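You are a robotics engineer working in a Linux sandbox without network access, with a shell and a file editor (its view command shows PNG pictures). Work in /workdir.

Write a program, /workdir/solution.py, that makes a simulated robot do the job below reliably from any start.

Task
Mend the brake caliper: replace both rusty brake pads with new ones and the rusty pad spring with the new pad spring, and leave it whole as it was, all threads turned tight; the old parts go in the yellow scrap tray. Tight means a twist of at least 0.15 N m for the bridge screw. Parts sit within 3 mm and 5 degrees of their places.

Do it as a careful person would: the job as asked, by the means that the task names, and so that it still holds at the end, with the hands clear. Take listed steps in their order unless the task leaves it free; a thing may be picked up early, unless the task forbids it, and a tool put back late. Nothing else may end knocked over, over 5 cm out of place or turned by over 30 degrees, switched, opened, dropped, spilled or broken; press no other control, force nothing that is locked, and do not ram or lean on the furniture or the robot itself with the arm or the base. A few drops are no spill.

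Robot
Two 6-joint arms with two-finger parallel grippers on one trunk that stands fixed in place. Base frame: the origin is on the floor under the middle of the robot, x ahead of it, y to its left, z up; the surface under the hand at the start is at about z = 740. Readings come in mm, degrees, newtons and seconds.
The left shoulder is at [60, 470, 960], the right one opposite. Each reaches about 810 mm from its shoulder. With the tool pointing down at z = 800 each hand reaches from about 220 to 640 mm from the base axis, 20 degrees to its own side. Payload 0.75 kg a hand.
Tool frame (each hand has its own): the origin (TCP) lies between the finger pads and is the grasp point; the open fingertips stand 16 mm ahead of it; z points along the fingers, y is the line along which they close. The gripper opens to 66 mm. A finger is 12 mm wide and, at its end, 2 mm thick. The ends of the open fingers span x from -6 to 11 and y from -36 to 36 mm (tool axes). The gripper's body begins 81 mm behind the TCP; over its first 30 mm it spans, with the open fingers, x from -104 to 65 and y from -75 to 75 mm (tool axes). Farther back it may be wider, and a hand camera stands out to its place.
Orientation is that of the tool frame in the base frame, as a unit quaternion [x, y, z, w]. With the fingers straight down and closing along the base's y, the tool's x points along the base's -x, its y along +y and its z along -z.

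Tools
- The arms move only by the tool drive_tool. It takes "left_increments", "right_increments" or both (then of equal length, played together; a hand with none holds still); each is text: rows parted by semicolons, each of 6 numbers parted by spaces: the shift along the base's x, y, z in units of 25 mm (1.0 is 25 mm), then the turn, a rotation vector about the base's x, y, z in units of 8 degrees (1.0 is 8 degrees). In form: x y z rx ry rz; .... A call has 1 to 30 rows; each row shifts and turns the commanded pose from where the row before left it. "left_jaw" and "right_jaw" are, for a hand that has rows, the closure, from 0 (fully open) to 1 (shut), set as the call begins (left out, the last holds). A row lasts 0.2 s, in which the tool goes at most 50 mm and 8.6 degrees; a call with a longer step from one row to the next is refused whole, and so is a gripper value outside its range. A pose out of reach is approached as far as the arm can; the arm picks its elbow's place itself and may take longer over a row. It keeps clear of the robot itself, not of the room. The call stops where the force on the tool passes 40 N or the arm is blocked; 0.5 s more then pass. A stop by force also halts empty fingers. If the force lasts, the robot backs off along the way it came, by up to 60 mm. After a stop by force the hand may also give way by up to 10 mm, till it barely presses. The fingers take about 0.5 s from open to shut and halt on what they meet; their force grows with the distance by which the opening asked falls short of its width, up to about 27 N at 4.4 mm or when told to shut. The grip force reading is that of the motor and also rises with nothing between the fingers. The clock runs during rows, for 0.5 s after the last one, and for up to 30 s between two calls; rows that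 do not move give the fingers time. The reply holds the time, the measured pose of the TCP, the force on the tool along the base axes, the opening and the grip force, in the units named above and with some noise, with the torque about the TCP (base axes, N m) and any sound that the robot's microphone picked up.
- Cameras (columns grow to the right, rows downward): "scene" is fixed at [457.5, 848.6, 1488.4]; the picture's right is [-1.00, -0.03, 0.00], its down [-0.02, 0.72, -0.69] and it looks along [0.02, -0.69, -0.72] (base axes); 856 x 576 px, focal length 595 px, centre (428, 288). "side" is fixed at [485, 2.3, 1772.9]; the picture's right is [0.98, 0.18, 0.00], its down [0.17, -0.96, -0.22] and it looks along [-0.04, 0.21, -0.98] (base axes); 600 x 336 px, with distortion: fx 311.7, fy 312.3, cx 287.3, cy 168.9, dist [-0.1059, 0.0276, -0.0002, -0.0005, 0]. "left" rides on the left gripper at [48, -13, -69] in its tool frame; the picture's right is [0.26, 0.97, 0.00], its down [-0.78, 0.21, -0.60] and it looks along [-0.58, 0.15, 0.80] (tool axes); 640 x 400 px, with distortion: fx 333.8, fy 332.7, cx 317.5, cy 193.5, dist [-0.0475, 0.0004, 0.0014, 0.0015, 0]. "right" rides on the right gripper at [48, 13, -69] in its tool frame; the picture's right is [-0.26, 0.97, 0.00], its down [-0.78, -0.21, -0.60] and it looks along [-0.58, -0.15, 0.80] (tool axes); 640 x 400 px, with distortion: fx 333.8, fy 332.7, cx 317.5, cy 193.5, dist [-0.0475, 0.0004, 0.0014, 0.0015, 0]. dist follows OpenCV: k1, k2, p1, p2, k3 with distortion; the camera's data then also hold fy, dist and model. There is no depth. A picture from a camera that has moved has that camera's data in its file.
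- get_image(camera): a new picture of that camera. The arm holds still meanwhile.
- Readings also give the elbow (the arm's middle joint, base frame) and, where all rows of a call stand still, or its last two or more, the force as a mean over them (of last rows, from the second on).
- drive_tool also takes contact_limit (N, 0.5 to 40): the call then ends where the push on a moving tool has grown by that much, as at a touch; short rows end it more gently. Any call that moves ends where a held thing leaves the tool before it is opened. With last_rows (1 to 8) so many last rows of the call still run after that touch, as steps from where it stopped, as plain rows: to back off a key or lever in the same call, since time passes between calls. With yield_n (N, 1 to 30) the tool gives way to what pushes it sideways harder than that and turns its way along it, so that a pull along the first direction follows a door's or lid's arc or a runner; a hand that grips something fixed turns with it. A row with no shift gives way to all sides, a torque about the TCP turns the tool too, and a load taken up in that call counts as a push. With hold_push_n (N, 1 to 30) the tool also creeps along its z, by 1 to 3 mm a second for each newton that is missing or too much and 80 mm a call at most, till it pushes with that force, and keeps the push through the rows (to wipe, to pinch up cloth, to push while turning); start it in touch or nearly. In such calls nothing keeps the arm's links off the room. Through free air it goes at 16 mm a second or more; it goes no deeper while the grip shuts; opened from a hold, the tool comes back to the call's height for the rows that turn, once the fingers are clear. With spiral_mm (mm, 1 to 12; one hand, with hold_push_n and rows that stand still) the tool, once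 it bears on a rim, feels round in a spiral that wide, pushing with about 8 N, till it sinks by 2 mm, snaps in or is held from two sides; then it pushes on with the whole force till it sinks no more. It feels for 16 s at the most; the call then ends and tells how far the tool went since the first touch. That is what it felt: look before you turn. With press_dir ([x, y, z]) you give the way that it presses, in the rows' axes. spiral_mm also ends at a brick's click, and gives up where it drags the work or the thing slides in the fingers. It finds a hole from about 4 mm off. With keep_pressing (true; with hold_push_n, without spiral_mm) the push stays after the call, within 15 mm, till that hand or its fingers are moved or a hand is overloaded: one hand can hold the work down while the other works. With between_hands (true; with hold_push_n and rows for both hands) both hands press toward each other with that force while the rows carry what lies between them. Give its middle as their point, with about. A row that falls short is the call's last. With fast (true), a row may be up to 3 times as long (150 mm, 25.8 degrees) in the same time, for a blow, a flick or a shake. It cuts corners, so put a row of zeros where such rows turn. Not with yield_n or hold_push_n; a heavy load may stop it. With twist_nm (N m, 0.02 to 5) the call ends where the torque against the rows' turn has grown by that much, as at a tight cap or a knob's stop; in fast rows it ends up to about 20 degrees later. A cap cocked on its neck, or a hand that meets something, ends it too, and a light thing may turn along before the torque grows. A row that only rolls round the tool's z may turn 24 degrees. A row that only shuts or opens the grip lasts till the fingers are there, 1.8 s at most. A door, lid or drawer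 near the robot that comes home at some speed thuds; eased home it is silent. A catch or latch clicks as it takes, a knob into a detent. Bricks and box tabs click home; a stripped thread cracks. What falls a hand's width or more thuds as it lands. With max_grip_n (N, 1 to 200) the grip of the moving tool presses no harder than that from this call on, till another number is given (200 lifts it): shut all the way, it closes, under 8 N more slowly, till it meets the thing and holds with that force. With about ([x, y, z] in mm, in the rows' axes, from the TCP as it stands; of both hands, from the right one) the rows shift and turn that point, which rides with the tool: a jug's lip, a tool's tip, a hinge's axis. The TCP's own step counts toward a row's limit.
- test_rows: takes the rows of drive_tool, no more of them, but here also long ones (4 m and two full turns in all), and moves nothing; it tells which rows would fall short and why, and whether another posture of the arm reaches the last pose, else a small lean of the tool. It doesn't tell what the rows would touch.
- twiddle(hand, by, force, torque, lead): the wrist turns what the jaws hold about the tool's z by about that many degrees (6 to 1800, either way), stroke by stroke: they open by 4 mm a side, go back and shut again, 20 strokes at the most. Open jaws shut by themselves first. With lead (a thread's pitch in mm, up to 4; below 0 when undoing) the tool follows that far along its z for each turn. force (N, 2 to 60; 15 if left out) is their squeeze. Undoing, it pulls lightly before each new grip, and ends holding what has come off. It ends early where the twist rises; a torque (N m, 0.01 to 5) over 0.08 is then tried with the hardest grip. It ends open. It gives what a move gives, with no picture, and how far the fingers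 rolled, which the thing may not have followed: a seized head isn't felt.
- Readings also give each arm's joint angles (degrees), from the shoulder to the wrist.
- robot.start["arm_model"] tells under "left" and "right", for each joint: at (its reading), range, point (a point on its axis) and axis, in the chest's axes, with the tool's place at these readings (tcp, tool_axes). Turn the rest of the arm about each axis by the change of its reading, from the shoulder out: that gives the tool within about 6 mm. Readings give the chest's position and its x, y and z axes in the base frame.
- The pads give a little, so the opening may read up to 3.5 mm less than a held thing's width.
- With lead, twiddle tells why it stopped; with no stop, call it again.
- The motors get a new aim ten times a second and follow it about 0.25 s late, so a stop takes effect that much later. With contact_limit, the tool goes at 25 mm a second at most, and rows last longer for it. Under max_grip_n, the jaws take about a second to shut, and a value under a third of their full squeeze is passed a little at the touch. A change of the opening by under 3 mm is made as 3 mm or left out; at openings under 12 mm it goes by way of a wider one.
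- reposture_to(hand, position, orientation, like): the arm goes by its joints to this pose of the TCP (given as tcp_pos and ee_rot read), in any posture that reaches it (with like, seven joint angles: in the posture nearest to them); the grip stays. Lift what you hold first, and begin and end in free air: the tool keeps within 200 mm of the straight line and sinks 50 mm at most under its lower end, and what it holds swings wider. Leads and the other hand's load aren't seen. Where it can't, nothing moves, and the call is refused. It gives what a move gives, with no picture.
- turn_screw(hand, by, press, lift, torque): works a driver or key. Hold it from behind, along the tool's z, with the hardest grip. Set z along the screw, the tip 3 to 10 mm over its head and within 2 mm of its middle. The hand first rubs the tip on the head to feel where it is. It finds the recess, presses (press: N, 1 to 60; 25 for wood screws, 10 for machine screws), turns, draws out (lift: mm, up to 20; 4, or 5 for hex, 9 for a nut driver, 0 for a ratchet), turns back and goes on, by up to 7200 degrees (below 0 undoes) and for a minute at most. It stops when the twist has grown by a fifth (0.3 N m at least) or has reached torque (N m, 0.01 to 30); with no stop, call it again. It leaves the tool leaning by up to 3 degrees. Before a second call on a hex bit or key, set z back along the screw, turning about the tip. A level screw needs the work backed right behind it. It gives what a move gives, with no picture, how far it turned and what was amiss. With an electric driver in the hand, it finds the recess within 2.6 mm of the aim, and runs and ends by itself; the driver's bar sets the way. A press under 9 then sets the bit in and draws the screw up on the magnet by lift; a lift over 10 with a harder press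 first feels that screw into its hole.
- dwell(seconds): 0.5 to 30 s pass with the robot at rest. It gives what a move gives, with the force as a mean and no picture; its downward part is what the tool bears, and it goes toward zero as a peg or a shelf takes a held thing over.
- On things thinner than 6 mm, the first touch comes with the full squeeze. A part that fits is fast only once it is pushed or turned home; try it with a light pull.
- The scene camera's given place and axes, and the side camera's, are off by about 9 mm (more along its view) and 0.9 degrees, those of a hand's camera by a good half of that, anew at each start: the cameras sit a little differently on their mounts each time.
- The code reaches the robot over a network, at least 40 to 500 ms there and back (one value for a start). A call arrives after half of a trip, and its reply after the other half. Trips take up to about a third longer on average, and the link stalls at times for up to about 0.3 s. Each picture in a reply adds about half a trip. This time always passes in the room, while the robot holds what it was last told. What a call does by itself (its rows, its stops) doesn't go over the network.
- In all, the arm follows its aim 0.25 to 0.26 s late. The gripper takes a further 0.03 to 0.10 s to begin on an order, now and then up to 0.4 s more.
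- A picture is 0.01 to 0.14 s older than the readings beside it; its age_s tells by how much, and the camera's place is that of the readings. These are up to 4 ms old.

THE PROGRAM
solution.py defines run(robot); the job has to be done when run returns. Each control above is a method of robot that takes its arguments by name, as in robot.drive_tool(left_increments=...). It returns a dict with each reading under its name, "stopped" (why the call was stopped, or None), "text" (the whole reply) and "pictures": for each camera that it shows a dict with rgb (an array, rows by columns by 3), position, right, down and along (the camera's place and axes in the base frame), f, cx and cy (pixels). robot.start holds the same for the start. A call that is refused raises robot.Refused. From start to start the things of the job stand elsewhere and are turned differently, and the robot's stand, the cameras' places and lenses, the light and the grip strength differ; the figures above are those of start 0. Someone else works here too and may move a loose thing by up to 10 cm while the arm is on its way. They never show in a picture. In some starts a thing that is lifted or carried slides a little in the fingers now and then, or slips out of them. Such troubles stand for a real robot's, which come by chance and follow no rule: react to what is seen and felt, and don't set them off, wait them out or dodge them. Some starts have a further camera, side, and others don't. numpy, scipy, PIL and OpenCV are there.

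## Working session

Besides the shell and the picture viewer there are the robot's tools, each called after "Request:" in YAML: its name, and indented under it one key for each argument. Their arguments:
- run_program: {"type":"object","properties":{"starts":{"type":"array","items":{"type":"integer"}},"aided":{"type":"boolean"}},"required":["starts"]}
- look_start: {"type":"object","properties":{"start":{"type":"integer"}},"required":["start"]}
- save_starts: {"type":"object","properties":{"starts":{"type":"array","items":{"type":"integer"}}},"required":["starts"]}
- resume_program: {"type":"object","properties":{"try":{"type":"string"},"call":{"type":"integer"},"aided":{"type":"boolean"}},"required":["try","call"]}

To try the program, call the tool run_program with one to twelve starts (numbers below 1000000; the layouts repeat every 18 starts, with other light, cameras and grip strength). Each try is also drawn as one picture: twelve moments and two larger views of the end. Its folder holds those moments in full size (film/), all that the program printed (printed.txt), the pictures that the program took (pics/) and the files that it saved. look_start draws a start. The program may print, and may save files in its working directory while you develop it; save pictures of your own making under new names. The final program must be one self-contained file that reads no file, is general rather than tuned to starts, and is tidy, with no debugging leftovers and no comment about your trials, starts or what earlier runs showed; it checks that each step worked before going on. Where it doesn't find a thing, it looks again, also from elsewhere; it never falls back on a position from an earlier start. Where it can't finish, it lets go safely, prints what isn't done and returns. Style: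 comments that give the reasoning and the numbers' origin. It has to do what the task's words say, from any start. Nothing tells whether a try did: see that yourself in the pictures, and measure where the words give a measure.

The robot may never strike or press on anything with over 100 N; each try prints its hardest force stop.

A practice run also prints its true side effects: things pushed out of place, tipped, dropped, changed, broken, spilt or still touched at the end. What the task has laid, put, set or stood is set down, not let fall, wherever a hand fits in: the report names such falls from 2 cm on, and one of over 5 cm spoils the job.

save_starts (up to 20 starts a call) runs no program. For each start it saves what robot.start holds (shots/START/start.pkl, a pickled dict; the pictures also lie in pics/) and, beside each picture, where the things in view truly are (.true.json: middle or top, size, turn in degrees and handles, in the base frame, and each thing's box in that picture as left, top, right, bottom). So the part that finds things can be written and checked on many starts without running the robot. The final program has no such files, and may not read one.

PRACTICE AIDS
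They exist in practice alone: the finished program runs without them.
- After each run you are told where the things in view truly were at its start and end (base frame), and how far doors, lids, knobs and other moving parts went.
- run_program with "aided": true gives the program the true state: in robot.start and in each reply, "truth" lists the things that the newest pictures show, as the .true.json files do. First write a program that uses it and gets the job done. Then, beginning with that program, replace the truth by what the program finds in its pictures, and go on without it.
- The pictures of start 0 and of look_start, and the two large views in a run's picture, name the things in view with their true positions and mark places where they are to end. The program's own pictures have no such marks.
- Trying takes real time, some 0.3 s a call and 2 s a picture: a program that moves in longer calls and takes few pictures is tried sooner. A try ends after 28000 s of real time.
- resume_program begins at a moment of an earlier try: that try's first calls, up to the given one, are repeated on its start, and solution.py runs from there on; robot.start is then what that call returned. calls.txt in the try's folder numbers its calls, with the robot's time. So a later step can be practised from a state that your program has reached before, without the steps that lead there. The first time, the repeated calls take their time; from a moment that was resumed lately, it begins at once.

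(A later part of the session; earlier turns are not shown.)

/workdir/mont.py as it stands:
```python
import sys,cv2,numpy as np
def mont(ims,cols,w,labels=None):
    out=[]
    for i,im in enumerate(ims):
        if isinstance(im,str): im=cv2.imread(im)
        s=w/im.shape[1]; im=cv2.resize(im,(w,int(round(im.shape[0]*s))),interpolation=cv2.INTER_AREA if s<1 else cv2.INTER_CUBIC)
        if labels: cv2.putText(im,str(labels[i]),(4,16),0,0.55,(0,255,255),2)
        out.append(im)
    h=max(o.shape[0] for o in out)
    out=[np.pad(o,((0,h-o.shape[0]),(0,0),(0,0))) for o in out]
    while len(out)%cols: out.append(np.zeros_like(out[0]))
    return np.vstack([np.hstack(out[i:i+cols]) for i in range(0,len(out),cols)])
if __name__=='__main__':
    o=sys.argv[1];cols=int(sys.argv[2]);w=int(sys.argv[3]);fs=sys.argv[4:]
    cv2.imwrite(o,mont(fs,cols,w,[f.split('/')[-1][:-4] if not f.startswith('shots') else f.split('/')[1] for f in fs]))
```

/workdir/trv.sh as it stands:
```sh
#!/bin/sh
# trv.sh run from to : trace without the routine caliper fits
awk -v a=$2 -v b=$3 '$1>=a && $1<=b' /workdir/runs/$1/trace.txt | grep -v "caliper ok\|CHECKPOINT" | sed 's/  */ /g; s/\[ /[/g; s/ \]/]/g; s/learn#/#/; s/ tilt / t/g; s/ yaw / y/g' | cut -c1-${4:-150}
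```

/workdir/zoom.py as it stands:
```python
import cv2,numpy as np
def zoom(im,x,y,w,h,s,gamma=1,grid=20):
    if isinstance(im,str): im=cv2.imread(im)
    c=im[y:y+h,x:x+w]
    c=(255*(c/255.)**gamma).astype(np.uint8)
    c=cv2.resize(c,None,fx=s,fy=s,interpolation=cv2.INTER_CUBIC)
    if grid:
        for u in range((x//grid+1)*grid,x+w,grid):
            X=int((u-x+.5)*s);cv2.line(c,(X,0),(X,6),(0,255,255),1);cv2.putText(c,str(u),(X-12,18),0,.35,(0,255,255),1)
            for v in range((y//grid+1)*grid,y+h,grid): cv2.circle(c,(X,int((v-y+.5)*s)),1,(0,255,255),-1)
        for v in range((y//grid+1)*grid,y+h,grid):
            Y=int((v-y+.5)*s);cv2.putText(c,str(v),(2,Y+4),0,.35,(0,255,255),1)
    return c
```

Request:
run_program:
  starts: [112,113,114,115,116,117,118,119,120,121,122,123]
  aided: true

```text
start 112: the program ran to its end; ended at 1906 s after 800 calls; force stops 0; side effects: none; picture: runs/051_start112/film.png
truly, at the start (base frame, mm): new brake pad middle [498.0, -210.0, 776.0], turned -90.0 degrees; new brake pad middle [552.0, -210.0, 776.0], turned -90.0 degrees; new pad spring middle [430.0, -100.0, 746.0], turned 155.0 degrees; pad bridge middle [475.0, 50.0, 844.0], turned -90.0 degrees; bridge screw middle [475.0, 106.0, 843.0], turned -90.0 degrees; bridge screw middle [475.0, -6.0, 843.0], turned -90.0 degrees; rusty brake pad middle [456.0, 50.0, 816.0], turned -90.0 degrees; rusty brake pad middle [494.0, 50.0, 816.0], turned 90.0 degrees; rusty pad spring middle [475.0, 50.0, 836.0], turned -90.0 degrees; scrap top [485.0, 330.0, 744.0], turned -88.0 degrees; green t-handle hex key middle [320.0, -264.0, 800.0], turned -180.0 degrees; yellow scrap tray middle [485.0, 330.0, 760.0], turned -88.0 degrees
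truly, at the end (base frame, mm): new brake pad middle [498.0, -210.0, 776.0], turned -90.0 degrees; new brake pad middle [552.0, -210.0, 776.0], turned -90.0 degrees; new pad spring middle [430.0, -100.0, 746.0], turned 155.0 degrees; pad bridge middle [368.0, 148.0, 748.0], turned -90.0 degrees; bridge screw middle [368.0, 204.0, 757.0], turned 13.0 degrees; bridge screw middle [368.0, 93.0, 756.0], turned -129.0 degrees; rusty brake pad middle [456.0, 50.0, 816.0], turned -90.0 degrees; rusty brake pad middle [494.0, 50.0, 816.0], turned 90.0 degrees; rusty pad spring middle [564.0, 161.0, 746.0], turned -45.0 degrees; scrap top [485.0, 330.0, 744.0], turned -88.0 degrees; green t-handle hex key middle [320.0, -264.0, 800.0], turned -180.0 degrees; yellow scrap tray middle [485.0, 330.0, 760.0], turned -88.0 degrees
486 1064s   the rusty spring slipped out of the fingers; trying again
507 1116s   the rusty spring lies where no hand gets at it; trying again
528 1172s   the rusty spring lies where no hand gets at it; trying again
548 1226s   the rusty spring lies where no hand gets at it; trying again
569 1281s   the rusty spring lies where no hand gets at it; trying again
589 1336s   the rusty spring lies where no hand gets at it; trying again
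612 1396s   the rusty spring lies where no hand gets at it; trying again
633 1453s   the rusty spring lies where no hand gets at it; trying again
653 1508s   the rusty spring lies where no hand gets at it; trying again
674 1564s   the rusty spring lies where no hand gets at it; trying again
695 1622s   the rusty spring lies where no hand gets at it; trying again
718 1683s   the rusty spring lies where no hand gets at it; trying again
738 1736s   the rusty spring lies where no hand gets at it; trying again
758 1790s   the rusty spring lies where no hand gets at it; trying again
779 1845s   the rusty spring lies where no hand gets at it; trying again
799 1899s Stopped, since the rusty spring lies where no hand gets at it. Not done: scrap the rusty spring; scrap the first rusty pad; scrap the second rusty pad; fit the first new pad; fit the second new pad; fit the new spring; put the bridge back; drop the first screw into its hole; drop the second screw into its hole; tighten the first screw; tighten the second screw.
calls 800 pics 166 sim 1906s real 988s cpu 132s

start 113: the program ran to its end; ended at 3159 s after 1599 calls; force stops 0; side effects: none; picture: runs/051_start113/film.png
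truly, at the start (base frame, mm): new brake pad middle [498.0, -310.0, 776.0], turned -90.0 degrees; new brake pad middle [552.0, -310.0, 776.0], turned -90.0 degrees; new pad spring middle [435.0, -272.0, 746.0], turned 76.0 degrees; pad bridge middle [475.0, -50.0, 844.0], turned -90.0 degrees; bridge screw middle [475.0, 6.0, 843.0], turned -90.0 degrees; bridge screw middle [475.0, -106.0, 843.0], turned -90.0 degrees; rusty brake pad middle [456.0, -50.0, 816.0], turned -90.0 degrees; rusty brake pad middle [494.0, -50.0, 816.0], turned 90.0 degrees; rusty pad spring middle [475.0, -50.0, 836.0], turned -90.0 degrees; scrap top [485.0, 230.0, 744.0], turned -88.0 degrees; green t-handle hex key middle [320.0, -364.0, 800.0], turned -180.0 degrees; yellow scrap tray middle [485.0, 230.0, 760.0], turned -88.0 degrees
truly, at the end (base frame, mm): new brake pad middle [493.0, -50.0, 816.0], turned 90.0 degrees; new brake pad middle [457.0, -49.0, 816.0], turned -90.0 degrees; new pad spring middle [474.0, -49.0, 836.0], turned 91.0 degrees; pad bridge middle [475.0, -50.0, 844.0], turned -90.0 degrees; bridge screw middle [475.0, 6.0, 843.0], turned -101.0 degrees; bridge screw middle [475.0, -106.0, 843.0], turned 42.0 degrees; rusty brake pad middle [438.0, 228.0, 776.0], turned 92.0 degrees; rusty brake pad middle [503.0, 193.0, 776.0], turned 152.0 degrees; rusty pad spring middle [516.0, 266.0, 750.0], turned 72.0 degrees; scrap top [486.0, 230.0, 744.0], turned -88.0 degrees; green t-handle hex key middle [320.0, -364.0, 800.0], turned -180.0 degrees; yellow scrap tray middle [486.0, 230.0, 760.0], turned -88.0 degrees
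1297 2555s   the first screw took up to 0.20 N m
1597 3149s   the second screw took up to 0.22 N m
1597 3149s The caliper is mended.
calls 1599 pics 155 sim 3159s real 1453s cpu 71s

start 114: the program ran to its end; ended at 2339 s after 1325 calls; force stops 0; side effects: none; picture: runs/051_start114/film.png
truly, at the start (base frame, mm): new brake pad middle [498.0, -210.0, 776.0], turned -90.0 degrees; new brake pad middle [552.0, -210.0, 776.0], turned -90.0 degrees; new pad spring middle [418.0, -237.0, 746.0], turned 118.0 degrees; pad bridge middle [475.0, 50.0, 844.0], turned -90.0 degrees; bridge screw middle [475.0, 106.0, 843.0], turned -90.0 degrees; bridge screw middle [475.0, -6.0, 843.0], turned -90.0 degrees; rusty brake pad middle [456.0, 50.0, 816.0], turned -90.0 degrees; rusty brake pad middle [493.0, 50.0, 816.0], turned 90.0 degrees; rusty pad spring middle [475.0, 50.0, 836.0], turned -90.0 degrees; scrap top [485.0, 330.0, 744.0], turned -88.0 degrees; yellow scrap tray middle [485.0, 330.0, 760.0], turned -88.0 degrees; green t-handle hex key middle [320.0, -264.0, 800.0], turned -180.0 degrees; caliper leaflet middle [699.0, 202.0, 873.0], turned -87.0 degrees
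truly, at the end (base frame, mm): new brake pad middle [493.0, 50.0, 816.0], turned 90.0 degrees; new brake pad middle [457.0, 50.0, 816.0], turned -90.0 degrees; new pad spring middle [474.0, 50.0, 836.0], turned -90.0 degrees; pad bridge middle [475.0, 50.0, 844.0], turned -90.0 degrees; bridge screw middle [475.0, 106.0, 843.0], turned 78.0 degrees; bridge screw middle [475.0, -6.0, 843.0], turned 150.0 degrees; rusty brake pad middle [536.0, 296.0, 776.0], turned -88.0 degrees; rusty brake pad middle [517.0, 386.0, 776.0], turned -48.0 degrees; rusty pad spring middle [454.0, 311.0, 750.0], turned -108.0 degrees; scrap top [485.0, 330.0, 744.0], turned -88.0 degrees; green t-handle hex key middle [320.0, -264.0, 800.0], turned -180.0 degrees; yellow scrap tray middle [485.0, 330.0, 760.0], turned -88.0 degrees
595 1096s   the new pad slipped out of the fingers; trying again
1071 1925s   the first screw took up to 0.27 N m
1323 2328s   the second screw took up to 0.32 N m
1323 2328s The caliper is mended.
calls 1325 pics 172 sim 2339s real 1204s cpu 100s

start 115: the program ran to its end; ended at 3145 s after 1524 calls; force stops 0; side effects: none; picture: runs/051_start115/film.png
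truly, at the start (base frame, mm): new brake pad middle [498.0, -210.0, 776.0], turned -90.0 degrees; new brake pad middle [552.0, -210.0, 776.0], turned -90.0 degrees; new pad spring middle [375.0, 91.0, 746.0], turned 59.0 degrees; pad bridge middle [475.0, 50.0, 844.0], turned -90.0 degrees; bridge screw middle [475.0, 106.0, 843.0], turned -90.0 degrees; bridge screw middle [475.0, -6.0, 843.0], turned -90.0 degrees; rusty brake pad middle [456.0, 50.0, 816.0], turned -90.0 degrees; rusty brake pad middle [494.0, 50.0, 816.0], turned 90.0 degrees; rusty pad spring middle [475.0, 50.0, 836.0], turned -90.0 degrees; scrap top [485.0, 330.0, 744.0], turned -88.0 degrees; green t-handle hex key middle [320.0, -264.0, 800.0], turned -180.0 degrees; yellow scrap tray middle [485.0, 330.0, 760.0], turned -88.0 degrees; caliper leaflet middle [729.0, -30.0, 873.0], turned -96.0 degrees
truly, at the end (base frame, mm): new brake pad middle [494.0, 49.0, 816.0], turned 90.0 degrees; new brake pad middle [457.0, 49.0, 816.0], turned -90.0 degrees; new pad spring middle [474.0, 50.0, 836.0], turned 90.0 degrees; pad bridge middle [475.0, 50.0, 844.0], turned 90.0 degrees; bridge screw middle [475.0, -6.0, 843.0], turned 157.0 degrees; bridge screw middle [475.0, 106.0, 843.0], turned 92.0 degrees; rusty brake pad middle [537.0, 297.0, 776.0], turned -87.0 degrees; rusty brake pad middle [518.0, 367.0, 776.0], turned 72.0 degrees; rusty pad spring middle [453.0, 327.0, 750.0], turned -108.0 degrees; scrap top [485.0, 330.0, 744.0], turned -88.0 degrees; green t-handle hex key middle [320.0, -264.0, 800.0], turned -180.0 degrees; yellow scrap tray middle [485.0, 330.0, 760.0], turned -88.0 degrees
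670 1450s   the new spring is not where it was; trying again
1115 2395s   the first screw took up to 0.24 N m
1522 3133s   the second screw took up to 0.19 N m
1522 3133s The caliper is mended.
calls 1524 pics 193 sim 3144s real 1439s cpu 106s

start 116: the program ran to its end; ended at 3419 s after 2110 calls; force stops 0; side effects: none; picture: runs/051_start116/film.png
truly, at the start (base frame, mm): new brake pad middle [498.0, -210.0, 776.0], turned -90.0 degrees; new brake pad middle [552.0, -210.0, 776.0], turned -90.0 degrees; new pad spring middle [415.0, -166.0, 746.0], turned 22.0 degrees; pad bridge middle [475.0, 50.0, 844.0], turned -90.0 degrees; bridge screw middle [475.0, 106.0, 843.0], turned -90.0 degrees; bridge screw middle [475.0, -6.0, 843.0], turned -90.0 degrees; rusty brake pad middle [456.0, 50.0, 816.0], turned -90.0 degrees; rusty brake pad middle [494.0, 50.0, 816.0], turned 90.0 degrees; rusty pad spring middle [475.0, 50.0, 836.0], turned -90.0 degrees; scrap top [485.0, 330.0, 744.0], turned -88.0 degrees; green t-handle hex key middle [320.0, -264.0, 800.0], turned -180.0 degrees; yellow scrap tray middle [485.0, 330.0, 760.0], turned -88.0 degrees
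truly, at the end (base frame, mm): new brake pad middle [494.0, 49.0, 816.0], turned 90.0 degrees; new brake pad middle [457.0, 49.0, 816.0], turned -90.0 degrees; new pad spring middle [474.0, 50.0, 836.0], turned 90.0 degrees; pad bridge middle [475.0, 50.0, 844.0], turned 90.0 degrees; bridge screw middle [392.0, 192.0, 745.0], turned -16.0 degrees; bridge screw middle [432.0, 47.0, 755.0], turned -78.0 degrees; rusty brake pad middle [535.0, 296.0, 776.0], turned -89.0 degrees; rusty brake pad middle [472.0, 275.0, 776.0], turned 12.0 degrees; rusty pad spring middle [454.0, 348.0, 750.0], turned -108.0 degrees; scrap top [485.0, 330.0, 744.0], turned -88.0 degrees; green t-handle hex key middle [320.0, -264.0, 800.0], turned -180.0 degrees; yellow scrap tray middle [485.0, 330.0, 760.0], turned -88.0 degrees
499 961s   the rusty pad slipped out of the fingers; trying again
604 1151s   the new pad slipped out of the fingers; trying again
638 1214s   the new pad slipped out of the fingers; trying again
901 1689s   the new spring is not where it was; trying again
970 1825s   the new spring does not show in its seat; trying again
1051 1947s   the bridge slipped out of the fingers; trying again
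1195 2180s   the first screw does not drop into its hole; trying again
1262 2267s   the first screw does not drop into its hole; trying again
1323 2349s   the first screw does not drop into its hole; trying again
1386 2433s   the first screw does not drop into its hole; trying again
1441 2510s   the first screw does not drop into its hole; trying again
1495 2586s   the first screw does not drop into its hole; trying again
1551 2664s   the first screw does not drop into its hole; trying again
1605 2740s   the first screw does not drop into its hole; trying again
1668 2823s   the first screw does not drop into its hole; trying again
1730 2905s   the first screw does not drop into its hole; trying again
1783 2982s   the first screw does not drop into its hole; trying again
1852 3071s   the first screw does not drop into its hole; trying again
1916 3155s   the first screw does not drop into its hole; trying again
1983 3242s   the first screw does not drop into its hole; trying again
2041 3321s   the first screw does not drop into its hole; trying again
2107 3407s Stopped, since the first screw does not drop into its hole. Not done: drop the first screw into its hole; drop the second screw into its hole; tighten the first screw; tighten the second screw.
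calls 2110 pics 369 sim 3419s real 1609s cpu 219s

start 117: the program ran to its end; ended at 2438 s after 1301 calls; force stops 0; side effects: none; picture: runs/051_start117/film.png
truly, at the start (base frame, mm): new brake pad middle [548.0, -360.0, 776.0], turned -90.0 degrees; new brake pad middle [602.0, -360.0, 776.0], turned -90.0 degrees; new pad spring middle [412.0, -190.0, 746.0], turned 88.0 degrees; pad bridge middle [525.0, -100.0, 844.0], turned -90.0 degrees; bridge screw middle [525.0, -44.0, 843.0], turned -90.0 degrees; bridge screw middle [525.0, -156.0, 843.0], turned -90.0 degrees; rusty brake pad middle [506.0, -100.0, 816.0], turned -90.0 degrees; rusty brake pad middle [544.0, -100.0, 816.0], turned 90.0 degrees; rusty pad spring middle [525.0, -100.0, 836.0], turned -90.0 degrees; scrap top [535.0, 180.0, 744.0], turned -88.0 degrees; green t-handle hex key middle [370.0, -414.0, 800.0], turned -180.0 degrees; yellow scrap tray middle [535.0, 180.0, 760.0], turned -88.0 degrees
truly, at the end (base frame, mm): new brake pad middle [544.0, -99.0, 816.0], turned 90.0 degrees; new brake pad middle [507.0, -99.0, 816.0], turned -90.0 degrees; new pad spring middle [525.0, -99.0, 836.0], turned 90.0 degrees; pad bridge middle [525.0, -100.0, 844.0], turned -90.0 degrees; bridge screw middle [525.0, -44.0, 843.0], turned -9.0 degrees; bridge screw middle [525.0, -156.0, 843.0], turned 101.0 degrees; rusty brake pad middle [507.0, 123.0, 776.0], turned 132.0 degrees; rusty brake pad middle [550.0, 214.0, 776.0], turned -108.0 degrees; rusty pad spring middle [504.0, 213.0, 750.0], turned 72.0 degrees; scrap top [535.0, 180.0, 744.0], turned -88.0 degrees; green t-handle hex key middle [370.0, -414.0, 800.0], turned -180.0 degrees
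439 897s   the rusty spring is not where it was; trying again
1120 2072s   the first screw took up to 0.26 N m
1299 2428s   the second screw took up to 0.29 N m
1299 2428s The caliper is mended.
calls 1301 pics 170 sim 2438s real 1203s cpu 82s

start 118: the program ran to its end; ended at 2500 s after 1323 calls; force stops 0; side effects: none; picture: runs/051_start118/film.png
truly, at the start (base frame, mm): new brake pad middle [498.0, -210.0, 776.0], turned -90.0 degrees; new brake pad middle [552.0, -210.0, 776.0], turned -90.0 degrees; new pad spring middle [374.0, -112.0, 746.0], turned -60.0 degrees; pad bridge middle [475.0, 50.0, 844.0], turned -90.0 degrees; bridge screw middle [475.0, 106.0, 843.0], turned -90.0 degrees; bridge screw middle [475.0, -6.0, 843.0], turned -90.0 degrees; rusty brake pad middle [456.0, 50.0, 816.0], turned -90.0 degrees; rusty brake pad middle [494.0, 50.0, 816.0], turned 90.0 degrees; rusty pad spring middle [475.0, 50.0, 836.0], turned -90.0 degrees; scrap top [485.0, 330.0, 744.0], turned -88.0 degrees; green t-handle hex key middle [320.0, -264.0, 800.0], turned -180.0 degrees; yellow scrap tray middle [485.0, 330.0, 760.0], turned -88.0 degrees; caliper leaflet middle [755.0, 187.0, 873.0], turned -110.0 degrees
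truly, at the end (base frame, mm): new brake pad middle [457.0, 49.0, 816.0], turned -90.0 degrees; new brake pad middle [493.0, 49.0, 816.0], turned 90.0 degrees; new pad spring middle [474.0, 50.0, 836.0], turned 90.0 degrees; pad bridge middle [475.0, 50.0, 844.0], turned -90.0 degrees; bridge screw middle [475.0, 106.0, 843.0], turned 108.0 degrees; bridge screw middle [475.0, -6.0, 843.0], turned 143.0 degrees; rusty brake pad middle [536.0, 297.0, 776.0], turned -87.0 degrees; rusty brake pad middle [518.0, 386.0, 776.0], turned -48.0 degrees; rusty pad spring middle [455.0, 344.0, 750.0], turned -108.0 degrees; scrap top [485.0, 330.0, 744.0], turned -88.0 degrees; green t-handle hex key middle [320.0, -264.0, 800.0], turned -180.0 degrees; yellow scrap tray middle [485.0, 330.0, 760.0], turned -88.0 degrees
1054 2027s   the first screw took up to 0.26 N m
1321 2490s   the second screw took up to 0.31 N m
1321 2490s The caliper is mended.
calls 1323 pics 161 sim 2500s real 1211s cpu 79s

start 119: the program ran to its end; ended at 2888 s after 1505 calls; force stops 0; side effects: none; picture: runs/051_start119/film.png
truly, at the start (base frame, mm): new brake pad middle [498.0, -310.0, 776.0], turned -90.0 degrees; new brake pad middle [552.0, -310.0, 776.0], turned -90.0 degrees; new pad spring middle [348.0, -5.0, 746.0], turned 63.0 degrees; pad bridge middle [475.0, -50.0, 844.0], turned -90.0 degrees; bridge screw middle [475.0, 6.0, 843.0], turned -90.0 degrees; bridge screw middle [475.0, -106.0, 843.0], turned -90.0 degrees; rusty brake pad middle [456.0, -50.0, 816.0], turned -90.0 degrees; rusty brake pad middle [494.0, -50.0, 816.0], turned 90.0 degrees; rusty pad spring middle [475.0, -50.0, 836.0], turned -90.0 degrees; scrap top [485.0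, 230.0, 744.0], turned -88.0 degrees; green t-handle hex key middle [320.0, -364.0, 800.0], turned -180.0 degrees; yellow scrap tray middle [485.0, 230.0, 760.0], turned -88.0 degrees
truly, at the end (base frame, mm): new brake pad middle [493.0, -49.0, 816.0], turned 90.0 degrees; new brake pad middle [457.0, -49.0, 816.0], turned -90.0 degrees; new pad spring middle [474.0, -50.0, 836.0], turned 90.0 degrees; pad bridge middle [475.0, -50.0, 844.0], turned 90.0 degrees; bridge screw middle [475.0, -106.0, 843.0], turned 84.0 degrees; bridge screw middle [475.0, 6.0, 843.0], turned 174.0 degrees; rusty brake pad middle [469.0, 302.0, 776.0], turned -168.0 degrees; rusty brake pad middle [533.0, 214.0, 776.0], turned 92.0 degrees; rusty pad spring middle [456.0, 208.0, 750.0], turned 72.0 degrees; scrap top [486.0, 230.0, 744.0], turned -88.0 degrees; green t-handle hex key middle [320.0, -364.0, 800.0], turned -180.0 degrees; yellow scrap tray middle [486.0, 230.0, 760.0], turned -88.0 degrees
429 947s   the rusty spring slipped out of the fingers; trying again
1102 2168s   the first screw took up to 0.21 N m
1503 2877s   the second screw took up to 0.24 N m
1503 2877s The caliper is mended.
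calls 1505 pics 180 sim 2888s real 1349s cpu 81s

start 120: the program ran to its end; ended at 2522 s after 1402 calls; force stops 0; side effects: none; picture: runs/051_start120/film.png
truly, at the start (base frame, mm): new brake pad middle [498.0, -310.0, 776.0], turned -90.0 degrees; new brake pad middle [552.0, -310.0, 776.0], turned -90.0 degrees; new pad spring middle [390.0, -192.0, 746.0], turned 111.0 degrees; pad bridge middle [475.0, -50.0, 844.0], turned -90.0 degrees; bridge screw middle [475.0, 6.0, 843.0], turned -90.0 degrees; bridge screw middle [475.0, -106.0, 843.0], turned -90.0 degrees; rusty brake pad middle [457.0, -50.0, 816.0], turned -90.0 degrees; rusty brake pad middle [494.0, -50.0, 816.0], turned 90.0 degrees; rusty pad spring middle [475.0, -50.0, 836.0], turned -90.0 degrees; scrap top [485.0, 230.0, 744.0], turned -88.0 degrees; green t-handle hex key middle [320.0, -364.0, 800.0], turned -180.0 degrees; yellow scrap tray middle [485.0, 230.0, 760.0], turned -88.0 degrees
truly, at the end (base frame, mm): new brake pad middle [494.0, -49.0, 816.0], turned 90.0 degrees; new brake pad middle [457.0, -49.0, 816.0], turned -90.0 degrees; new pad spring middle [476.0, -49.0, 836.0], turned 90.0 degrees; pad bridge middle [475.0, -50.0, 844.0], turned -90.0 degrees; bridge screw middle [475.0, 6.0, 843.0], turned 99.0 degrees; bridge screw middle [475.0, -106.0, 843.0], turned 3.0 degrees; rusty brake pad middle [437.0, 247.0, 776.0], turned 92.0 degrees; rusty brake pad middle [503.0, 195.0, 776.0], turned 152.0 degrees; rusty pad spring middle [516.0, 267.0, 750.0], turned 72.0 degrees; scrap top [485.0, 230.0, 744.0], turned -88.0 degrees; green t-handle hex key middle [320.0, -364.0, 800.0], turned -180.0 degrees; yellow scrap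 tray middle [485.0, 230.0, 760.0], turned -88.0 degrees
587 1126s   the new pad slipped out of the fingers; trying again
1186 2123s   the first screw took up to 0.28 N m
1400 2512s   the second screw took up to 0.30 N m
1400 2512s The caliper is mended.
calls 1402 pics 173 sim 2522s real 1276s cpu 80s

start 121: the program ran to its end; ended at 2305 s after 1279 calls; force stops 0; side effects: none; picture: runs/051_start121/film.png
truly, at the start (base frame, mm): new brake pad middle [498.0, -310.0, 776.0], turned -90.0 degrees; new brake pad middle [552.0, -310.0, 776.0], turned -90.0 degrees; new pad spring middle [368.0, -48.0, 746.0], turned -74.0 degrees; pad bridge middle [475.0, -50.0, 844.0], turned -90.0 degrees; bridge screw middle [475.0, 6.0, 843.0], turned -90.0 degrees; bridge screw middle [475.0, -106.0, 843.0], turned -90.0 degrees; rusty brake pad middle [456.0, -50.0, 816.0], turned -90.0 degrees; rusty brake pad middle [494.0, -50.0, 816.0], turned 90.0 degrees; rusty pad spring middle [475.0, -50.0, 836.0], turned -90.0 degrees; scrap top [485.0, 230.0, 744.0], turned -88.0 degrees; green t-handle hex key middle [320.0, -364.0, 800.0], turned -180.0 degrees; yellow scrap tray middle [485.0, 230.0, 760.0], turned -88.0 degrees; caliper leaflet middle [713.0, 114.0, 873.0], turned -86.0 degrees
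truly, at the end (base frame, mm): new brake pad middle [494.0, -50.0, 816.0], turned 90.0 degrees; new brake pad middle [457.0, -49.0, 816.0], turned -90.0 degrees; new pad spring middle [475.0, -52.0, 836.0], turned -90.0 degrees; pad bridge middle [475.0, -50.0, 844.0], turned -90.0 degrees; bridge screw middle [475.0, 6.0, 843.0], turned -25.0 degrees; bridge screw middle [475.0, -106.0, 843.0], turned 37.0 degrees; rusty brake pad middle [437.0, 227.0, 776.0], turned 92.0 degrees; rusty brake pad middle [504.0, 194.0, 776.0], turned 152.0 degrees; rusty pad spring middle [518.0, 267.0, 750.0], turned 72.0 degrees; scrap top [485.0, 230.0, 744.0], turned -88.0 degrees; green t-handle hex key middle [320.0, -364.0, 800.0], turned -180.0 degrees; yellow scrap tray middle [485.0, 230.0, 760.0], turned -88.0 degrees
1099 1942s   the first screw took up to 0.24 N m
1277 2295s   the second screw took up to 0.24 N m
1277 2295s The caliper is mended.
calls 1279 pics 161 sim 2305s real 1118s cpu 70s

start 122: the program ran to its end; ended at 3286 s after 1749 calls; force stops 0; side effects: none; picture: runs/051_start122/film.png
truly, at the start (base frame, mm): new brake pad middle [548.0, -360.0, 776.0], turned -90.0 degrees; new brake pad middle [602.0, -360.0, 776.0], turned -90.0 degrees; new pad spring middle [347.0, -152.0, 746.0], turned -110.0 degrees; pad bridge middle [525.0, -100.0, 844.0], turned -90.0 degrees; bridge screw middle [525.0, -44.0, 843.0], turned -90.0 degrees; bridge screw middle [525.0, -156.0, 843.0], turned -90.0 degrees; rusty brake pad middle [506.0, -100.0, 816.0], turned -90.0 degrees; rusty brake pad middle [544.0, -100.0, 816.0], turned 90.0 degrees; rusty pad spring middle [525.0, -100.0, 836.0], turned -90.0 degrees; scrap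 top [535.0, 180.0, 744.0], turned -88.0 degrees; green t-handle hex key middle [370.0, -414.0, 800.0], turned -180.0 degrees; yellow scrap tray middle [535.0, 180.0, 760.0], turned -88.0 degrees
truly, at the end (base frame, mm): new brake pad middle [544.0, -99.0, 816.0], turned 90.0 degrees; new brake pad middle [507.0, -99.0, 816.0], turned -90.0 degrees; new pad spring middle [525.0, -99.0, 836.0], turned -90.0 degrees; pad bridge middle [525.0, -100.0, 844.0], turned -90.0 degrees; bridge screw middle [525.0, -44.0, 843.0], turned -65.0 degrees; bridge screw middle [525.0, -156.0, 843.0], turned 6.0 degrees; rusty brake pad middle [567.0, 215.0, 776.0], turned -68.0 degrees; rusty brake pad middle [521.0, 142.0, 776.0], turned 172.0 degrees; rusty pad spring middle [504.0, 214.0, 750.0], turned 92.0 degrees; scrap top [536.0, 179.0, 744.0], turned -88.0 degrees; green t-handle hex key middle [370.0, -414.0, 800.0], turned -180.0 degrees
711 1395s   the new spring slipped out of the fingers; trying again
849 1694s   the new spring slipped out of the fingers; trying again
1439 2702s   the first screw took up to 0.20 N m
1747 3276s   the second screw took up to 0.20 N m
1747 3276s The caliper is mended.
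calls 1749 pics 192 sim 3286s real 1568s cpu 101s

start 123: the program ran to its end; ended at 2911 s after 1630 calls; force stops 0; side effects: none; picture: runs/051_start123/film.png
truly, at the start (base frame, mm): new brake pad middle [548.0, -160.0, 776.0], turned -90.0 degrees; new brake pad middle [602.0, -160.0, 776.0], turned -90.0 degrees; new pad spring middle [456.0, -286.0, 746.0], turned 57.0 degrees; pad bridge middle [525.0, 100.0, 844.0], turned -90.0 degrees; bridge screw middle [525.0, 156.0, 843.0], turned -90.0 degrees; bridge screw middle [525.0, 44.0, 843.0], turned -90.0 degrees; rusty brake pad middle [506.0, 100.0, 816.0], turned -90.0 degrees; rusty brake pad middle [543.0, 100.0, 816.0], turned 90.0 degrees; rusty pad spring middle [525.0, 100.0, 836.0], turned -90.0 degrees; scrap top [535.0, 380.0, 744.0], turned -88.0 degrees; green t-handle hex key middle [370.0, -214.0, 800.0], turned -180.0 degrees; yellow scrap tray middle [535.0, 380.0, 760.0], turned -88.0 degrees
truly, at the end (base frame, mm): new brake pad middle [507.0, 100.0, 816.0], turned -90.0 degrees; new brake pad middle [544.0, 100.0, 816.0], turned 90.0 degrees; new pad spring middle [526.0, 101.0, 836.0], turned -90.0 degrees; pad bridge middle [525.0, 100.0, 844.0], turned -90.0 degrees; bridge screw middle [525.0, 156.0, 843.0], turned -21.0 degrees; bridge screw middle [525.0, 44.0, 843.0], turned -48.0 degrees; rusty brake pad middle [582.0, 418.0, 776.0], turned 92.0 degrees; rusty brake pad middle [500.0, 432.0, 776.0], turned 52.0 degrees; rusty pad spring middle [507.0, 340.0, 750.0], turned -108.0 degrees; scrap top [535.0, 380.0, 744.0], turned -88.0 degrees; green t-handle hex key middle [370.0, -214.0, 800.0], turned -180.0 degrees; yellow scrap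 tray middle [535.0, 380.0, 760.0], turned -88.0 degrees
797 1511s   the new spring sits askew; trying again
1193 2193s   the first screw took up to 0.19 N m
1628 2899s   the second screw took up to 0.23 N m
1628 2899s The caliper is mended.
calls 1630 pics 175 sim 2910s real 1437s cpu 79s
```

```bash
cd /workdir; ./trv.sh 051_start112 470 530 150 | grep -v "settle\|caliper ok\|rack\|hex key" | head -40; ./trv.sh 051_start116 940 1140 150 | grep -v "settle\|caliper ok\|rack\|hex key" | head -70
```

```text
 477 1047 #74 p60 l rusty spring NO 33/0.41 d 0.0/0.0 at [0. -0. 96.3] y-0 t0 ERR [0. -0. 0.3] y-0 t0
 481 1054 shut 20.4 force 21
 484 1057 #75 p61 l rusty spring ok 143/0.85 d 1.5/0.7 at [-0.8 -0.1 125.6] y-1 t0 ERR [-0.8 -0.1 -0.4] y0 t0
 485 1063 REPLY drive_tool stopped in row 17 (left hand): the held thing left the tool; the commanded pose is now the measured one | stopped in row 17
 486 1064 ## the rusty spring slipped out of the fingers; trying again
 486 1064 whereabouts rusty spring [517.9 148.2 877.]
 490 1071 #79 p62 l scrap tray ok 122/1.00 d 2.0/0.2 at [10. 279.3 21.4] y2 t0 ERR [0. -0.7 1.4] y0 t0
 494 1079 #83 p63 l scrap tray ok 113/0.99 d 0.6/0.1 at [10.2 279.5 21.5] y2 t0 ERR [0.2 -0.5 1.5] y0 t0
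 499 1091 #87 p64 l scrap tray ok 201/1.00 d 0.6/0.2 at [10.1 279.5 21.7] y2 t0 ERR [0.1 -0.5 1.7] y0 t0
 499 1091 wit#0 [570.2 160.7 752.] up [0. 0. -1.]
 501 1101 #88 p65 l rusty spring ok 131/1.00 d 1.0/0.3 at [88.9 111.9 6.8] y45 t180 ERR [-0.1 0.9 0.8] y0 t180
 503 1108 #89 p66 l rusty spring ok 144/0.99 d 0.6/0.2 at [88.8 111.6 6.9] y45 t180 ERR [-0.2 0.6 0.9] y0 t180
 503 1108 located True None [0. 0. -1.] at [88.8 111.6 6.9] y45 t180 ERR [-0.2 0.6 0.9] y0 t180
 506 1116 #90 p67 l scrap tray ok 172/0.98 d 1.7/0.3 at [10. 279.5 21.9] y2 t0 ERR [0. -0.5 1.9] y0 t0
 507 1116 ## the rusty spring lies where no hand gets at it; trying again
 507 1116 whereabouts rusty spring [517.9 148.2 877.]
 511 1125 #94 p69 l scrap tray ok 128/0.99 d 0.3/0.2 at [10.1 279.2 21.9] y2 t0 ERR [0.1 -0.8 1.9] y-0 t0
 514 1132 #98 p70 l scrap tray ok 110/0.97 d 0.6/0.2 at [10.4 279.5 21.8] y2 t0 ERR [0.4 -0.5 1.8] y-0 t0
 519 1144 #102 p71 l scrap tray ok 132/0.99 d 0.4/0.2 at [10.2 279.5 21.9] y2 t0 ERR [0.2 -0.5 1.9] y-0 t0
 519 1144 wit#1 [570. 160.3 752.7] up [0. 0. -1.]
 521 1155 #103 p72 l rusty spring ok 133/0.99 d 1.0/0.2 at [88.8 111.8 6.8] y45 t180 ERR [-0.2 0.8 0.8] y0 t180
 524 1164 #104 p73 l rusty spring ok 147/1.00 d 0.7/0.3 at [88.7 111.5 6.8] y45 t180 ERR [-0.3 0.5 0.8] y0 t180
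 524 1164 located True None [0. 0. -1.] at [88.7 111.5 6.8] y45 t180 ERR [-0.3 0.5 0.8] y0 t180
 527 1172 #105 p74 l scrap tray ok 181/0.99 d 1.2/0.2 at [10. 279.6 22.] y2 t0 ERR [-0. -0.4 2.] y-0 t0
 528 1172 ## the rusty spring lies where no hand gets at it; trying again
 528 1172 whereabouts rusty spring [517.9 148.2 877.]
 942 1784 shut 20.2 force 21
 944 1787 #247 p167 l new spring ok 152/0.90 d 1.1/0.8 at [-153. -102. 34.9] y81 t1 ERR [1. -0. 0.9] y-0 t0
 947 1798 #249 p168 l new spring ok 141/0.83 d 0.1/0.2 at [-17.1 -3. 176.7] y180 t1 ERR [-0.1 1. 0.7] y-0 t1
 950 1801 #251 p169 l new spring ok 131/0.83 d 0.9/0.8 at [-1.8 -0.1 129.7] y180 t1 ERR [-0.8 -0.1 0.7] y-0 t1
 953 1804 #253 p170 l new spring ok 147/0.88 d 0.8/0.8 at [2.3 0.4 124.2] y-180 t14 ERR [-0.7 0.4 0.2] y-1 t15
 954 1806 lower 1.7 [0.6 1.2 -1.7 0.2 -0.3 -0.1]
 955 1807 lower -0.1 [-3.5 -2. 0.1 0.2 -0.2 -0.3]
 956 1810 lower 1.7 [-1.9 0.3 -1.7 0.4 0.2 -0.1]
 962 1816 lower 4.8 [-2.7 4.6 -4.8 1. 1. 0.2]
 962 1816 release at [2.7 -4.5 101.1] y180 t1 ERR [-0.3 -4.5 -22.9] y-1 t15 lead [0.2 1.8 1.2 -0.1 -0.1 -0.1]
 968 1822 #255 p171 l new spring NO 35/0.22 d 0.0/0.0 at [0. 0. 96.3] y-180 t0 ERR [-1. 7. -3.7] y-1 t5
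 970 1825 #256 p172 l new spring NO 58/0.54 d 0.0/0.0 at [0. 0. 96.3] y-180 t0 ERR [-1. 7. -3.7] y-1 t5
 970 1825 ## the new spring does not show in its seat; trying again
 970 1825 whereabouts new spring [474. 50.5 829.7]
 974 1831 #260 p173 l scrap tray ok 64/0.96 d 4.2/1.0 at [10.2 280.6 21.6] y1 t1 ERR [0.2 0.6 1.6] y-1 t0
 977 1839 #264 p174 l scrap tray NO 20/0.95 d 0.0/0.0 at [10.2 280.6 21.5] y1 t1 ERR [0.2 0.6 1.5] y-1 t0
 982 1851 #268 p175 l scrap tray ok 120/0.99 d 0.9/0.6 at [10.5 280.3 21.2] y2 t1 ERR [0.5 0.3 1.2] y-0 t0
 982 1851 wit#4 [475.1 42.8 834.4] up [0. -0.1 1.]
 984 1861 #269 p176 l new spring ok 106/0.94 d 0.5/0.4 at [1.1 -6.7 101.] y1 t4 ERR [0.1 0.3 1.] y0 t5
 986 1865 #270 p177 l new spring ok 105/0.96 d 0.5/0.5 at [1.3 -7. 100.8] y2 t5 ERR [0.3 0. 0.8] y1 t5
 986 1865 located True caliper [0. -0.1 1.] at [1.3 -7. 100.8] y2 t5 ERR [0.3 0. 0.8] y1 t5
 986 1865 pick new spring left w 20 x0.0 lean 21 [-49. 55. 52. 14. 57. -61.] at [1.3 -7. 100.8] y2 t5 ERR [0.3 0. 0.8] y1 t5
 990 1870 #272 p178 l new spring ok 108/0.94 d 0.4/0.4 at [1. -7.3 100.7] y1 t5 ERR [-0. -0.3 0.7] y0 t5
 992 1871 #274 p179 l new spring ok 138/0.93 d 0.1/0.3 at [1. -7.4 100.7] y1 t5 ERR [0. -0.4 0.7] y0 t5
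 998 1876 #276 p180 l new spring ok 103/0.88 d 0.1/0.2 at [1.1 -7.4 100.6] y1 t5 ERR [0.1 -0.4 0.6] y0 t5
1001 1881 shut 20.2 force 22
1003 1883 #277 p181 l new spring ok 124/0.78 d 0.4/0.5 at [1.7 -8.2 125.6] y1 t5 ERR [-0.3 -0.2 0.6] y-1 t5
1006 1886 #279 p182 l new spring ok 130/0.81 d 0.8/0.9 at [-14.7 -0.3 175.2] y-0 t1 ERR [0.3 -0.3 0.2] y-0 t0
1008 1888 #281 p183 l new spring ok 134/0.85 d 0.8/0.7 at [0.2 -1.1 135.9] y-0 t1 ERR [-0.8 -0.1 0.9] y-0 t1
1010 1890 #283 p184 l new spring ok 141/0.87 d 0.8/0.8 at [2.1 0.9 122.7] y0 t14 ERR [0.1 -0.1 0.7] y0 t15
1015 1895 lower 0.3 [0.6 -0.7 -0.3 0.4 0.1 0.]
1016 1896 lower -1.1 [-3.9 -4.2 1.1 -0.3 0. -0.5]
1017 1899 lower 1.5 [-2. -1.1 -1.5 -0.1 0.4 -0.3]
1022 1904 lower 1.4 [-0.8 1.6 -1.4 0.4 0.8 0.3]
1022 1904 release at [0.8 -1.6 97.7] y-0 t1 ERR [-1.2 -2.6 -24.3] y-0 t15 lead [0.3 1.9 0.4 -0.6 -0.2 -0.2]
1027 1909 #285 p185 l new spring ok 138/0.96 d 1.7/0.7 at [-1.1 -0.5 97.4] y-0 t1 ERR [-0.1 -0.5 1.4] y-0 t0
1029 1912 #286 p186 l new spring ok 56/0.98 d 0.5/0.1 at [-1.1 -0.5 97.6] y-0 t1 ERR [-0.1 -0.5 1.6] y-0 t0
1029 1912 ## put the bridge back
1031 1916 #287 p187 l bridge ok 135/0.91 d 3.1/0.3 at [-126.9 97.2 8.2] y21 t0 ERR [-0.9 1.2 0.2] y-0 t0
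1031 1916 pick bridge left w 25.2 x0.0 lean 20 [-43. 39. 105. -28. 21. 47.] at [-126.9 97.2 8.2] y21 t0 ERR [-0.9 1.2 0.2] y-0 t0
1036 1926 #288 p188 l bridge ok 57/1.00 d 0.3/0.1 at [-126.9 97. 8.2] y21 t0 ERR [-0.9 1. 0.2] y-0 t0
1038 1928 #289 p189 l bridge ok 100/0.88 d 0.8/0.2 at [-126.7 97. 8.] y21 t0 ERR [-0.7 1. 0.] y-0 t0
1044 1933 #290 p190 l bridge ok 76/1.00 d 0.2/0.1 at [-126.6 97. 8.] y21 t0 ERR [-0.6 1. 0.] y-0 t0
1047 1938 shut 25.2 force 22
1049 1940 #291 p191 l bridge ok 73/0.96 d 1.1/0.4 at [-125.3 95.3 39.1] y20 t0 ERR [0.7 -0.7 -0.9] y-1 t0
1050 1946 REPLY drive_tool stopped in row 21 (left hand): the held thing left the tool; the commanded pose is now the measured one | heard: thud stopp
1051 1947 ## the bridge slipped out of the fingers; trying again
1051 1947 whereabouts bridge [391.3 99. 881.1]
1055 1955 #295 p192 l scrap tray NO 97/0.72 d 0.0/0.0 at [10.6 280.3 21.2] y2 t1 ERR [0.6 0.3 1.2] y-0 t0
1059 1962 #299 p193 l scrap tray NO 4/0.36 d 0.0/0.0 at [10.6 280.3 21.2] y2 t1 ERR [0.6 0.3 1.2] y-0 t0
1064 1973 #303 p194 l scrap tray ok 144/0.98 d 1.1/0.4 at [11.5 280.4 20.8] y2 t1 ERR [1.5 0.4 0.8] y-0 t0
1064 1973 wit#5 [374.4 101.6 737.4] up [0.2 0. 1.] [374.6 101.7 737.3] up [-0.2 -0. 1.]
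1067 1988 #304 p195 l bridge ok 133/0.95 d 7.8/6.7 at [-97.3 47.3 -0.6] y-172 t16 ERR [0.7 -2.7 -8.6] y-2 t0
1069 1992 #305 p196 l bridge ok 111/0.66 d 3.1/10.6 at [-96.7 48.2 1.2] y-171 t6 ERR [1.3 -1.8 -6.8] y-1 t0
1069 1992 located True None [0.1 0. 1.] at [-96.7 48.2 1.2] y-171 t6 ERR [1.3 -1.8 -6.8] y-1 t0
1069 1992 aside left rel [0. 0.2 -1.] tip [0. -25. 12.] w 25.2 to [345. 125. 740.] up [0. 0. 1.] lean 10
1069 1992 pick bridge left w 25.2 x2.7 lean 14 [-41. 48. 87. -21. 41. -130.] at [-96.7 48.2 1.2] y-171 t6 ERR [1.3 -1.8 -6.8] y-1 t0
1073 2002 #306 p197 l bridge ok 48/0.73 d 3.9/2.1 at [-98.1 48.1 3.] y-170 t5 ERR [-0.1 -1.9 -5.] y0 t0
1075 2004 #307 p198 l bridge ok 52/0.68 d 1.5/0.7 at [-98.5 48.5 4.] y-170 t6 ERR [-0.5 -1.5 -4.] y0 t0
1079 2008 #308 p199 l bridge ok 78/0.63 d 0.9/0.6 at [-98.7 48.7 4.6] y-170 t7 ERR [-0.7 -1.3 -3.4] y0 t0
1083 2012 shut 25.6 force 22
1085 2014 #309 p200 l bridge ok 91/1.00 d 3.0/3.4 at [-100.4 51.4 34.6] y-170 t3 ERR [-0.4 1.4 -2.4] y-0 t1
1085 2014 aside left rel [0.1 0.2 -1.] tip [0.1 -21.1 10.9] w 25.2 to [345. 100. 740.] up [0. 0. 1.] lean 12
1085 2014 set_down None [345. 100. 740.] 0
1091 2033 #310 p201 l bridge ok 86/0.95 d 1.1/0.8 at [-129.8 47.6 112.9] y1 t0 ERR [0.2 -0.4 -1.1] y-0 t3
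1095 2042 release at [-127. 45.8 6.8] y0 t0 ERR [3. -2.2 -107.2] y-1 t3 lead [0.3 1.4 0.3 -0.3 -0.9 -0.3]
1100 2048 pick bridge left w 25.2 x0.0 lean 20 [-46. 45. 92. -29. 32. 64.] at [-127. 45.8 8.4] y0 t0 ERR [3. -2.2 -105.6] y-1 t3
1103 2056 #311 p202 l bridge ok 72/0.73 d 0.8/0.2 at [-127.5 45.8 8.2] y0 t0 ERR [-0.5 -0.2 0.2] y0 t0
1105 2058 #312 p203 l bridge ok 112/0.96 d 0.4/0.1 at [-127.3 46.1 8.2] y0 t0 ERR [-0.3 0.1 0.2] y0 t0
1110 2062 #313 p204 l bridge ok 72/0.99 d 0.1/0.2 at [-127.4 46. 8.2] y0 t0 ERR [-0.4 0. 0.2] y0 t0
```

View /workdir/runs/051_start112/film.png

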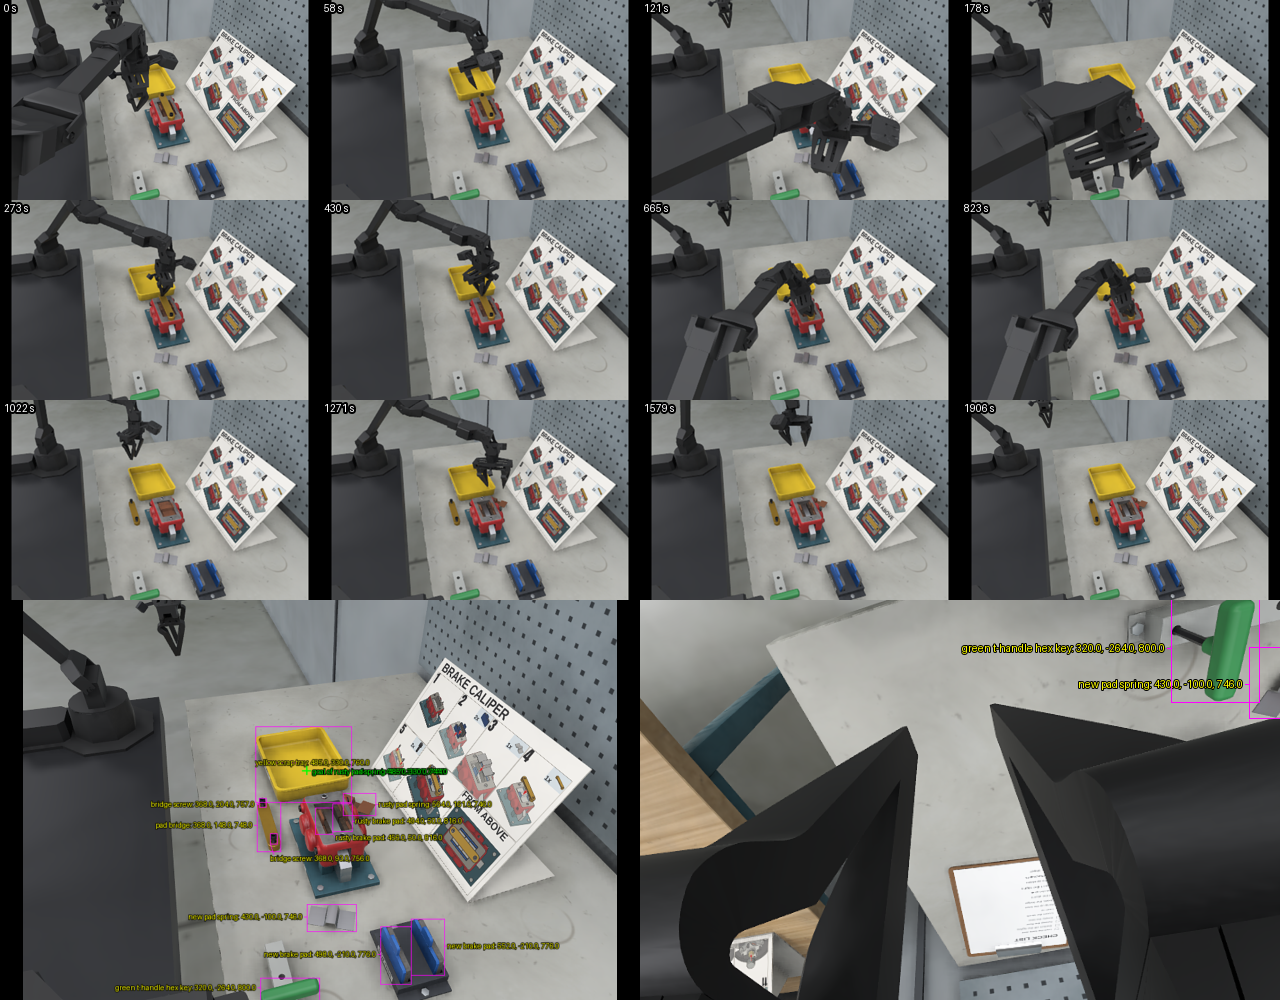

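```bash
cd /workdir; cat dev.py; cat t_tmp2.py | head -30; cat fv.py
```

```text
import glob,pickle,json,os,sys,time
import numpy as np
np.set_printoptions(precision=2,suppress=True,linewidth=200)
def load(names=None):
    g={}
    for f in sorted(glob.glob('/workdir/src/*.py')):
        if names is None or os.path.basename(f)[0] in names: exec(compile(open(f).read(),f,'exec'),g)
    return g
globals().update({k:v for k,v in load().items() if not k.startswith('__')})
from mont import mont
from zoom import zoom
def overlay(pic,cam,things,others=(),s=2,crop=None,gamma=.8,):
    im=(255*(pic.rgb[...,::-1]/255.)**gamma).astype(np.uint8)
    im=cv2.resize(im,None,fx=s,fy=s,interpolation=cv2.INTER_CUBIC)
    l=Outline(pic,cam,things,others,most=1000)
    if len(l.points):
        o,w=l.edges(4); ok=((abs(o)<1.2)&(w>.2)).any(1)
        for p,k in zip(l.pixels,ok): cv2.circle(im,tuple(np.int32(((p+.5)*s-.5)*16)),14,(0,255,0) if k else (255,0,255),-1,cv2.LINE_AA,4)
    if crop: x,y,w,h=[int(c*s) for c in crop]; im=im[y:y+h,x:x+w]
    return im
def tool_of(r,h): return pose(r[h+'_tcp_pos'],Rotation.from_quat(r[h+'_ee_rot']).as_matrix())
from wv import *
job,part,ws,w=witnesses('044_start18',3);others=job.scenery();gaps=lambda p:job.gaps(p,others)
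point=clusters(ws,part.paint,part.last,gaps)[0];g=likeliest(ws,part.shape,point,gaps);rows=[]
for s,pl in g[:2]:
    rows.append(np.hstack([cv2.resize(overlay(x.picture,x.camera,[(part.shape,pl)],x.others,2,crop(x,pl[:3,3])),(260,260)) for x in ws]))
print([(t['name'],t['centre'],t.get('tilt')) for t in w['truth'] if 'rusty' in t['name'] or 'tray' in t['name']],job.tray.place()[:3,3],[(t.name,t.place()[:3,3]) for t in job.things if t.base is job.tray])
cv2.imwrite('v/wv.png',np.vstack(rows))
# offline replay of logged fits:  fv.py run:fit run:fit ...  -> v/fv.png
from dev import *
import cv2
G=Job.__init__.__globals__
_runs={}
def logs(run):
    if run not in _runs:
        _runs.clear()
        d=pickle.load(open('runs/%s/fits.pkl'%run,'rb'));st=pickle.load(open('runs/%s/start.pkl'%run,'rb'))
        class R: start=st
        _runs[run]=d,Job(R)
    return _runs[run]
def restore(job,st):
    de=lambda r:None if r is None else (job.arms if r[0]=='arm' else job.things)[r[1]]
    job.state[:]=st['state'];job.doubt[:]=st['doubt'];job.busy=de(st['busy']);vars(job).update(st['job'])
    for t,(b,v) in zip(job.things,st['things']): vars(t).update({k:x for k,x in v.items() if k!='paint'});t.base=de(b)
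    for a,(h,v) in zip(job.arms,st['arms']): vars(a).update(v);a.held=de(h)
def pic(run,n):
    d,job=logs(run);p=d['pics'][n];return Picture(dict(p,rgb=cv2.imdecode(p['rgb'],1)),job.casts[p['camera']])
def state(run,k):
    d,job=logs(run);f=d['fits'][k];restore(job,f['st']);arm=job.arms[f['side']=='right']
    return job,pic(run,f['pic']),arm,job.things[f['thing']] if f['thing'] is not None else arm.fingers,f
def tile(job,p,arm,thing,size=330,paint=None):
    px=p.pixels(carry(inv(arm.camera())@thing.place(),thing.shape.corners));lo,hi=px.min(0),px.max(0);w=min(400,max(hi-lo)+40);c=np.clip((lo+hi)/2,w/2,p.size-w/2)
    s=size/w;crop=(*(c-w/2),w,w);im=overlay(p,arm.camera(),[(thing.shape,thing.place())],job.scenery(arm,[thing]),s,crop);out=[cv2.resize(im,(size,size))]
    if paint is not None:
        x,y,w,_=map(int,crop);out.append(cv2.resize(cv2.cvtColor(np.uint8(255*p.paint[paint][y:y+w,x:x+w]),cv2.COLOR_GRAY2BGR),(size,size)))
    return np.vstack(out)
if __name__=='__main__':
    ims=[]
    for a in sys.argv[1:]:
        run,k=a.split(':');job,p,arm,thing,f=state(run,int(k));ims.append(tile(job,p,arm,thing,paint=thing.paint))
    cv2.imwrite('v/fv.png',np.hstack(ims))
```

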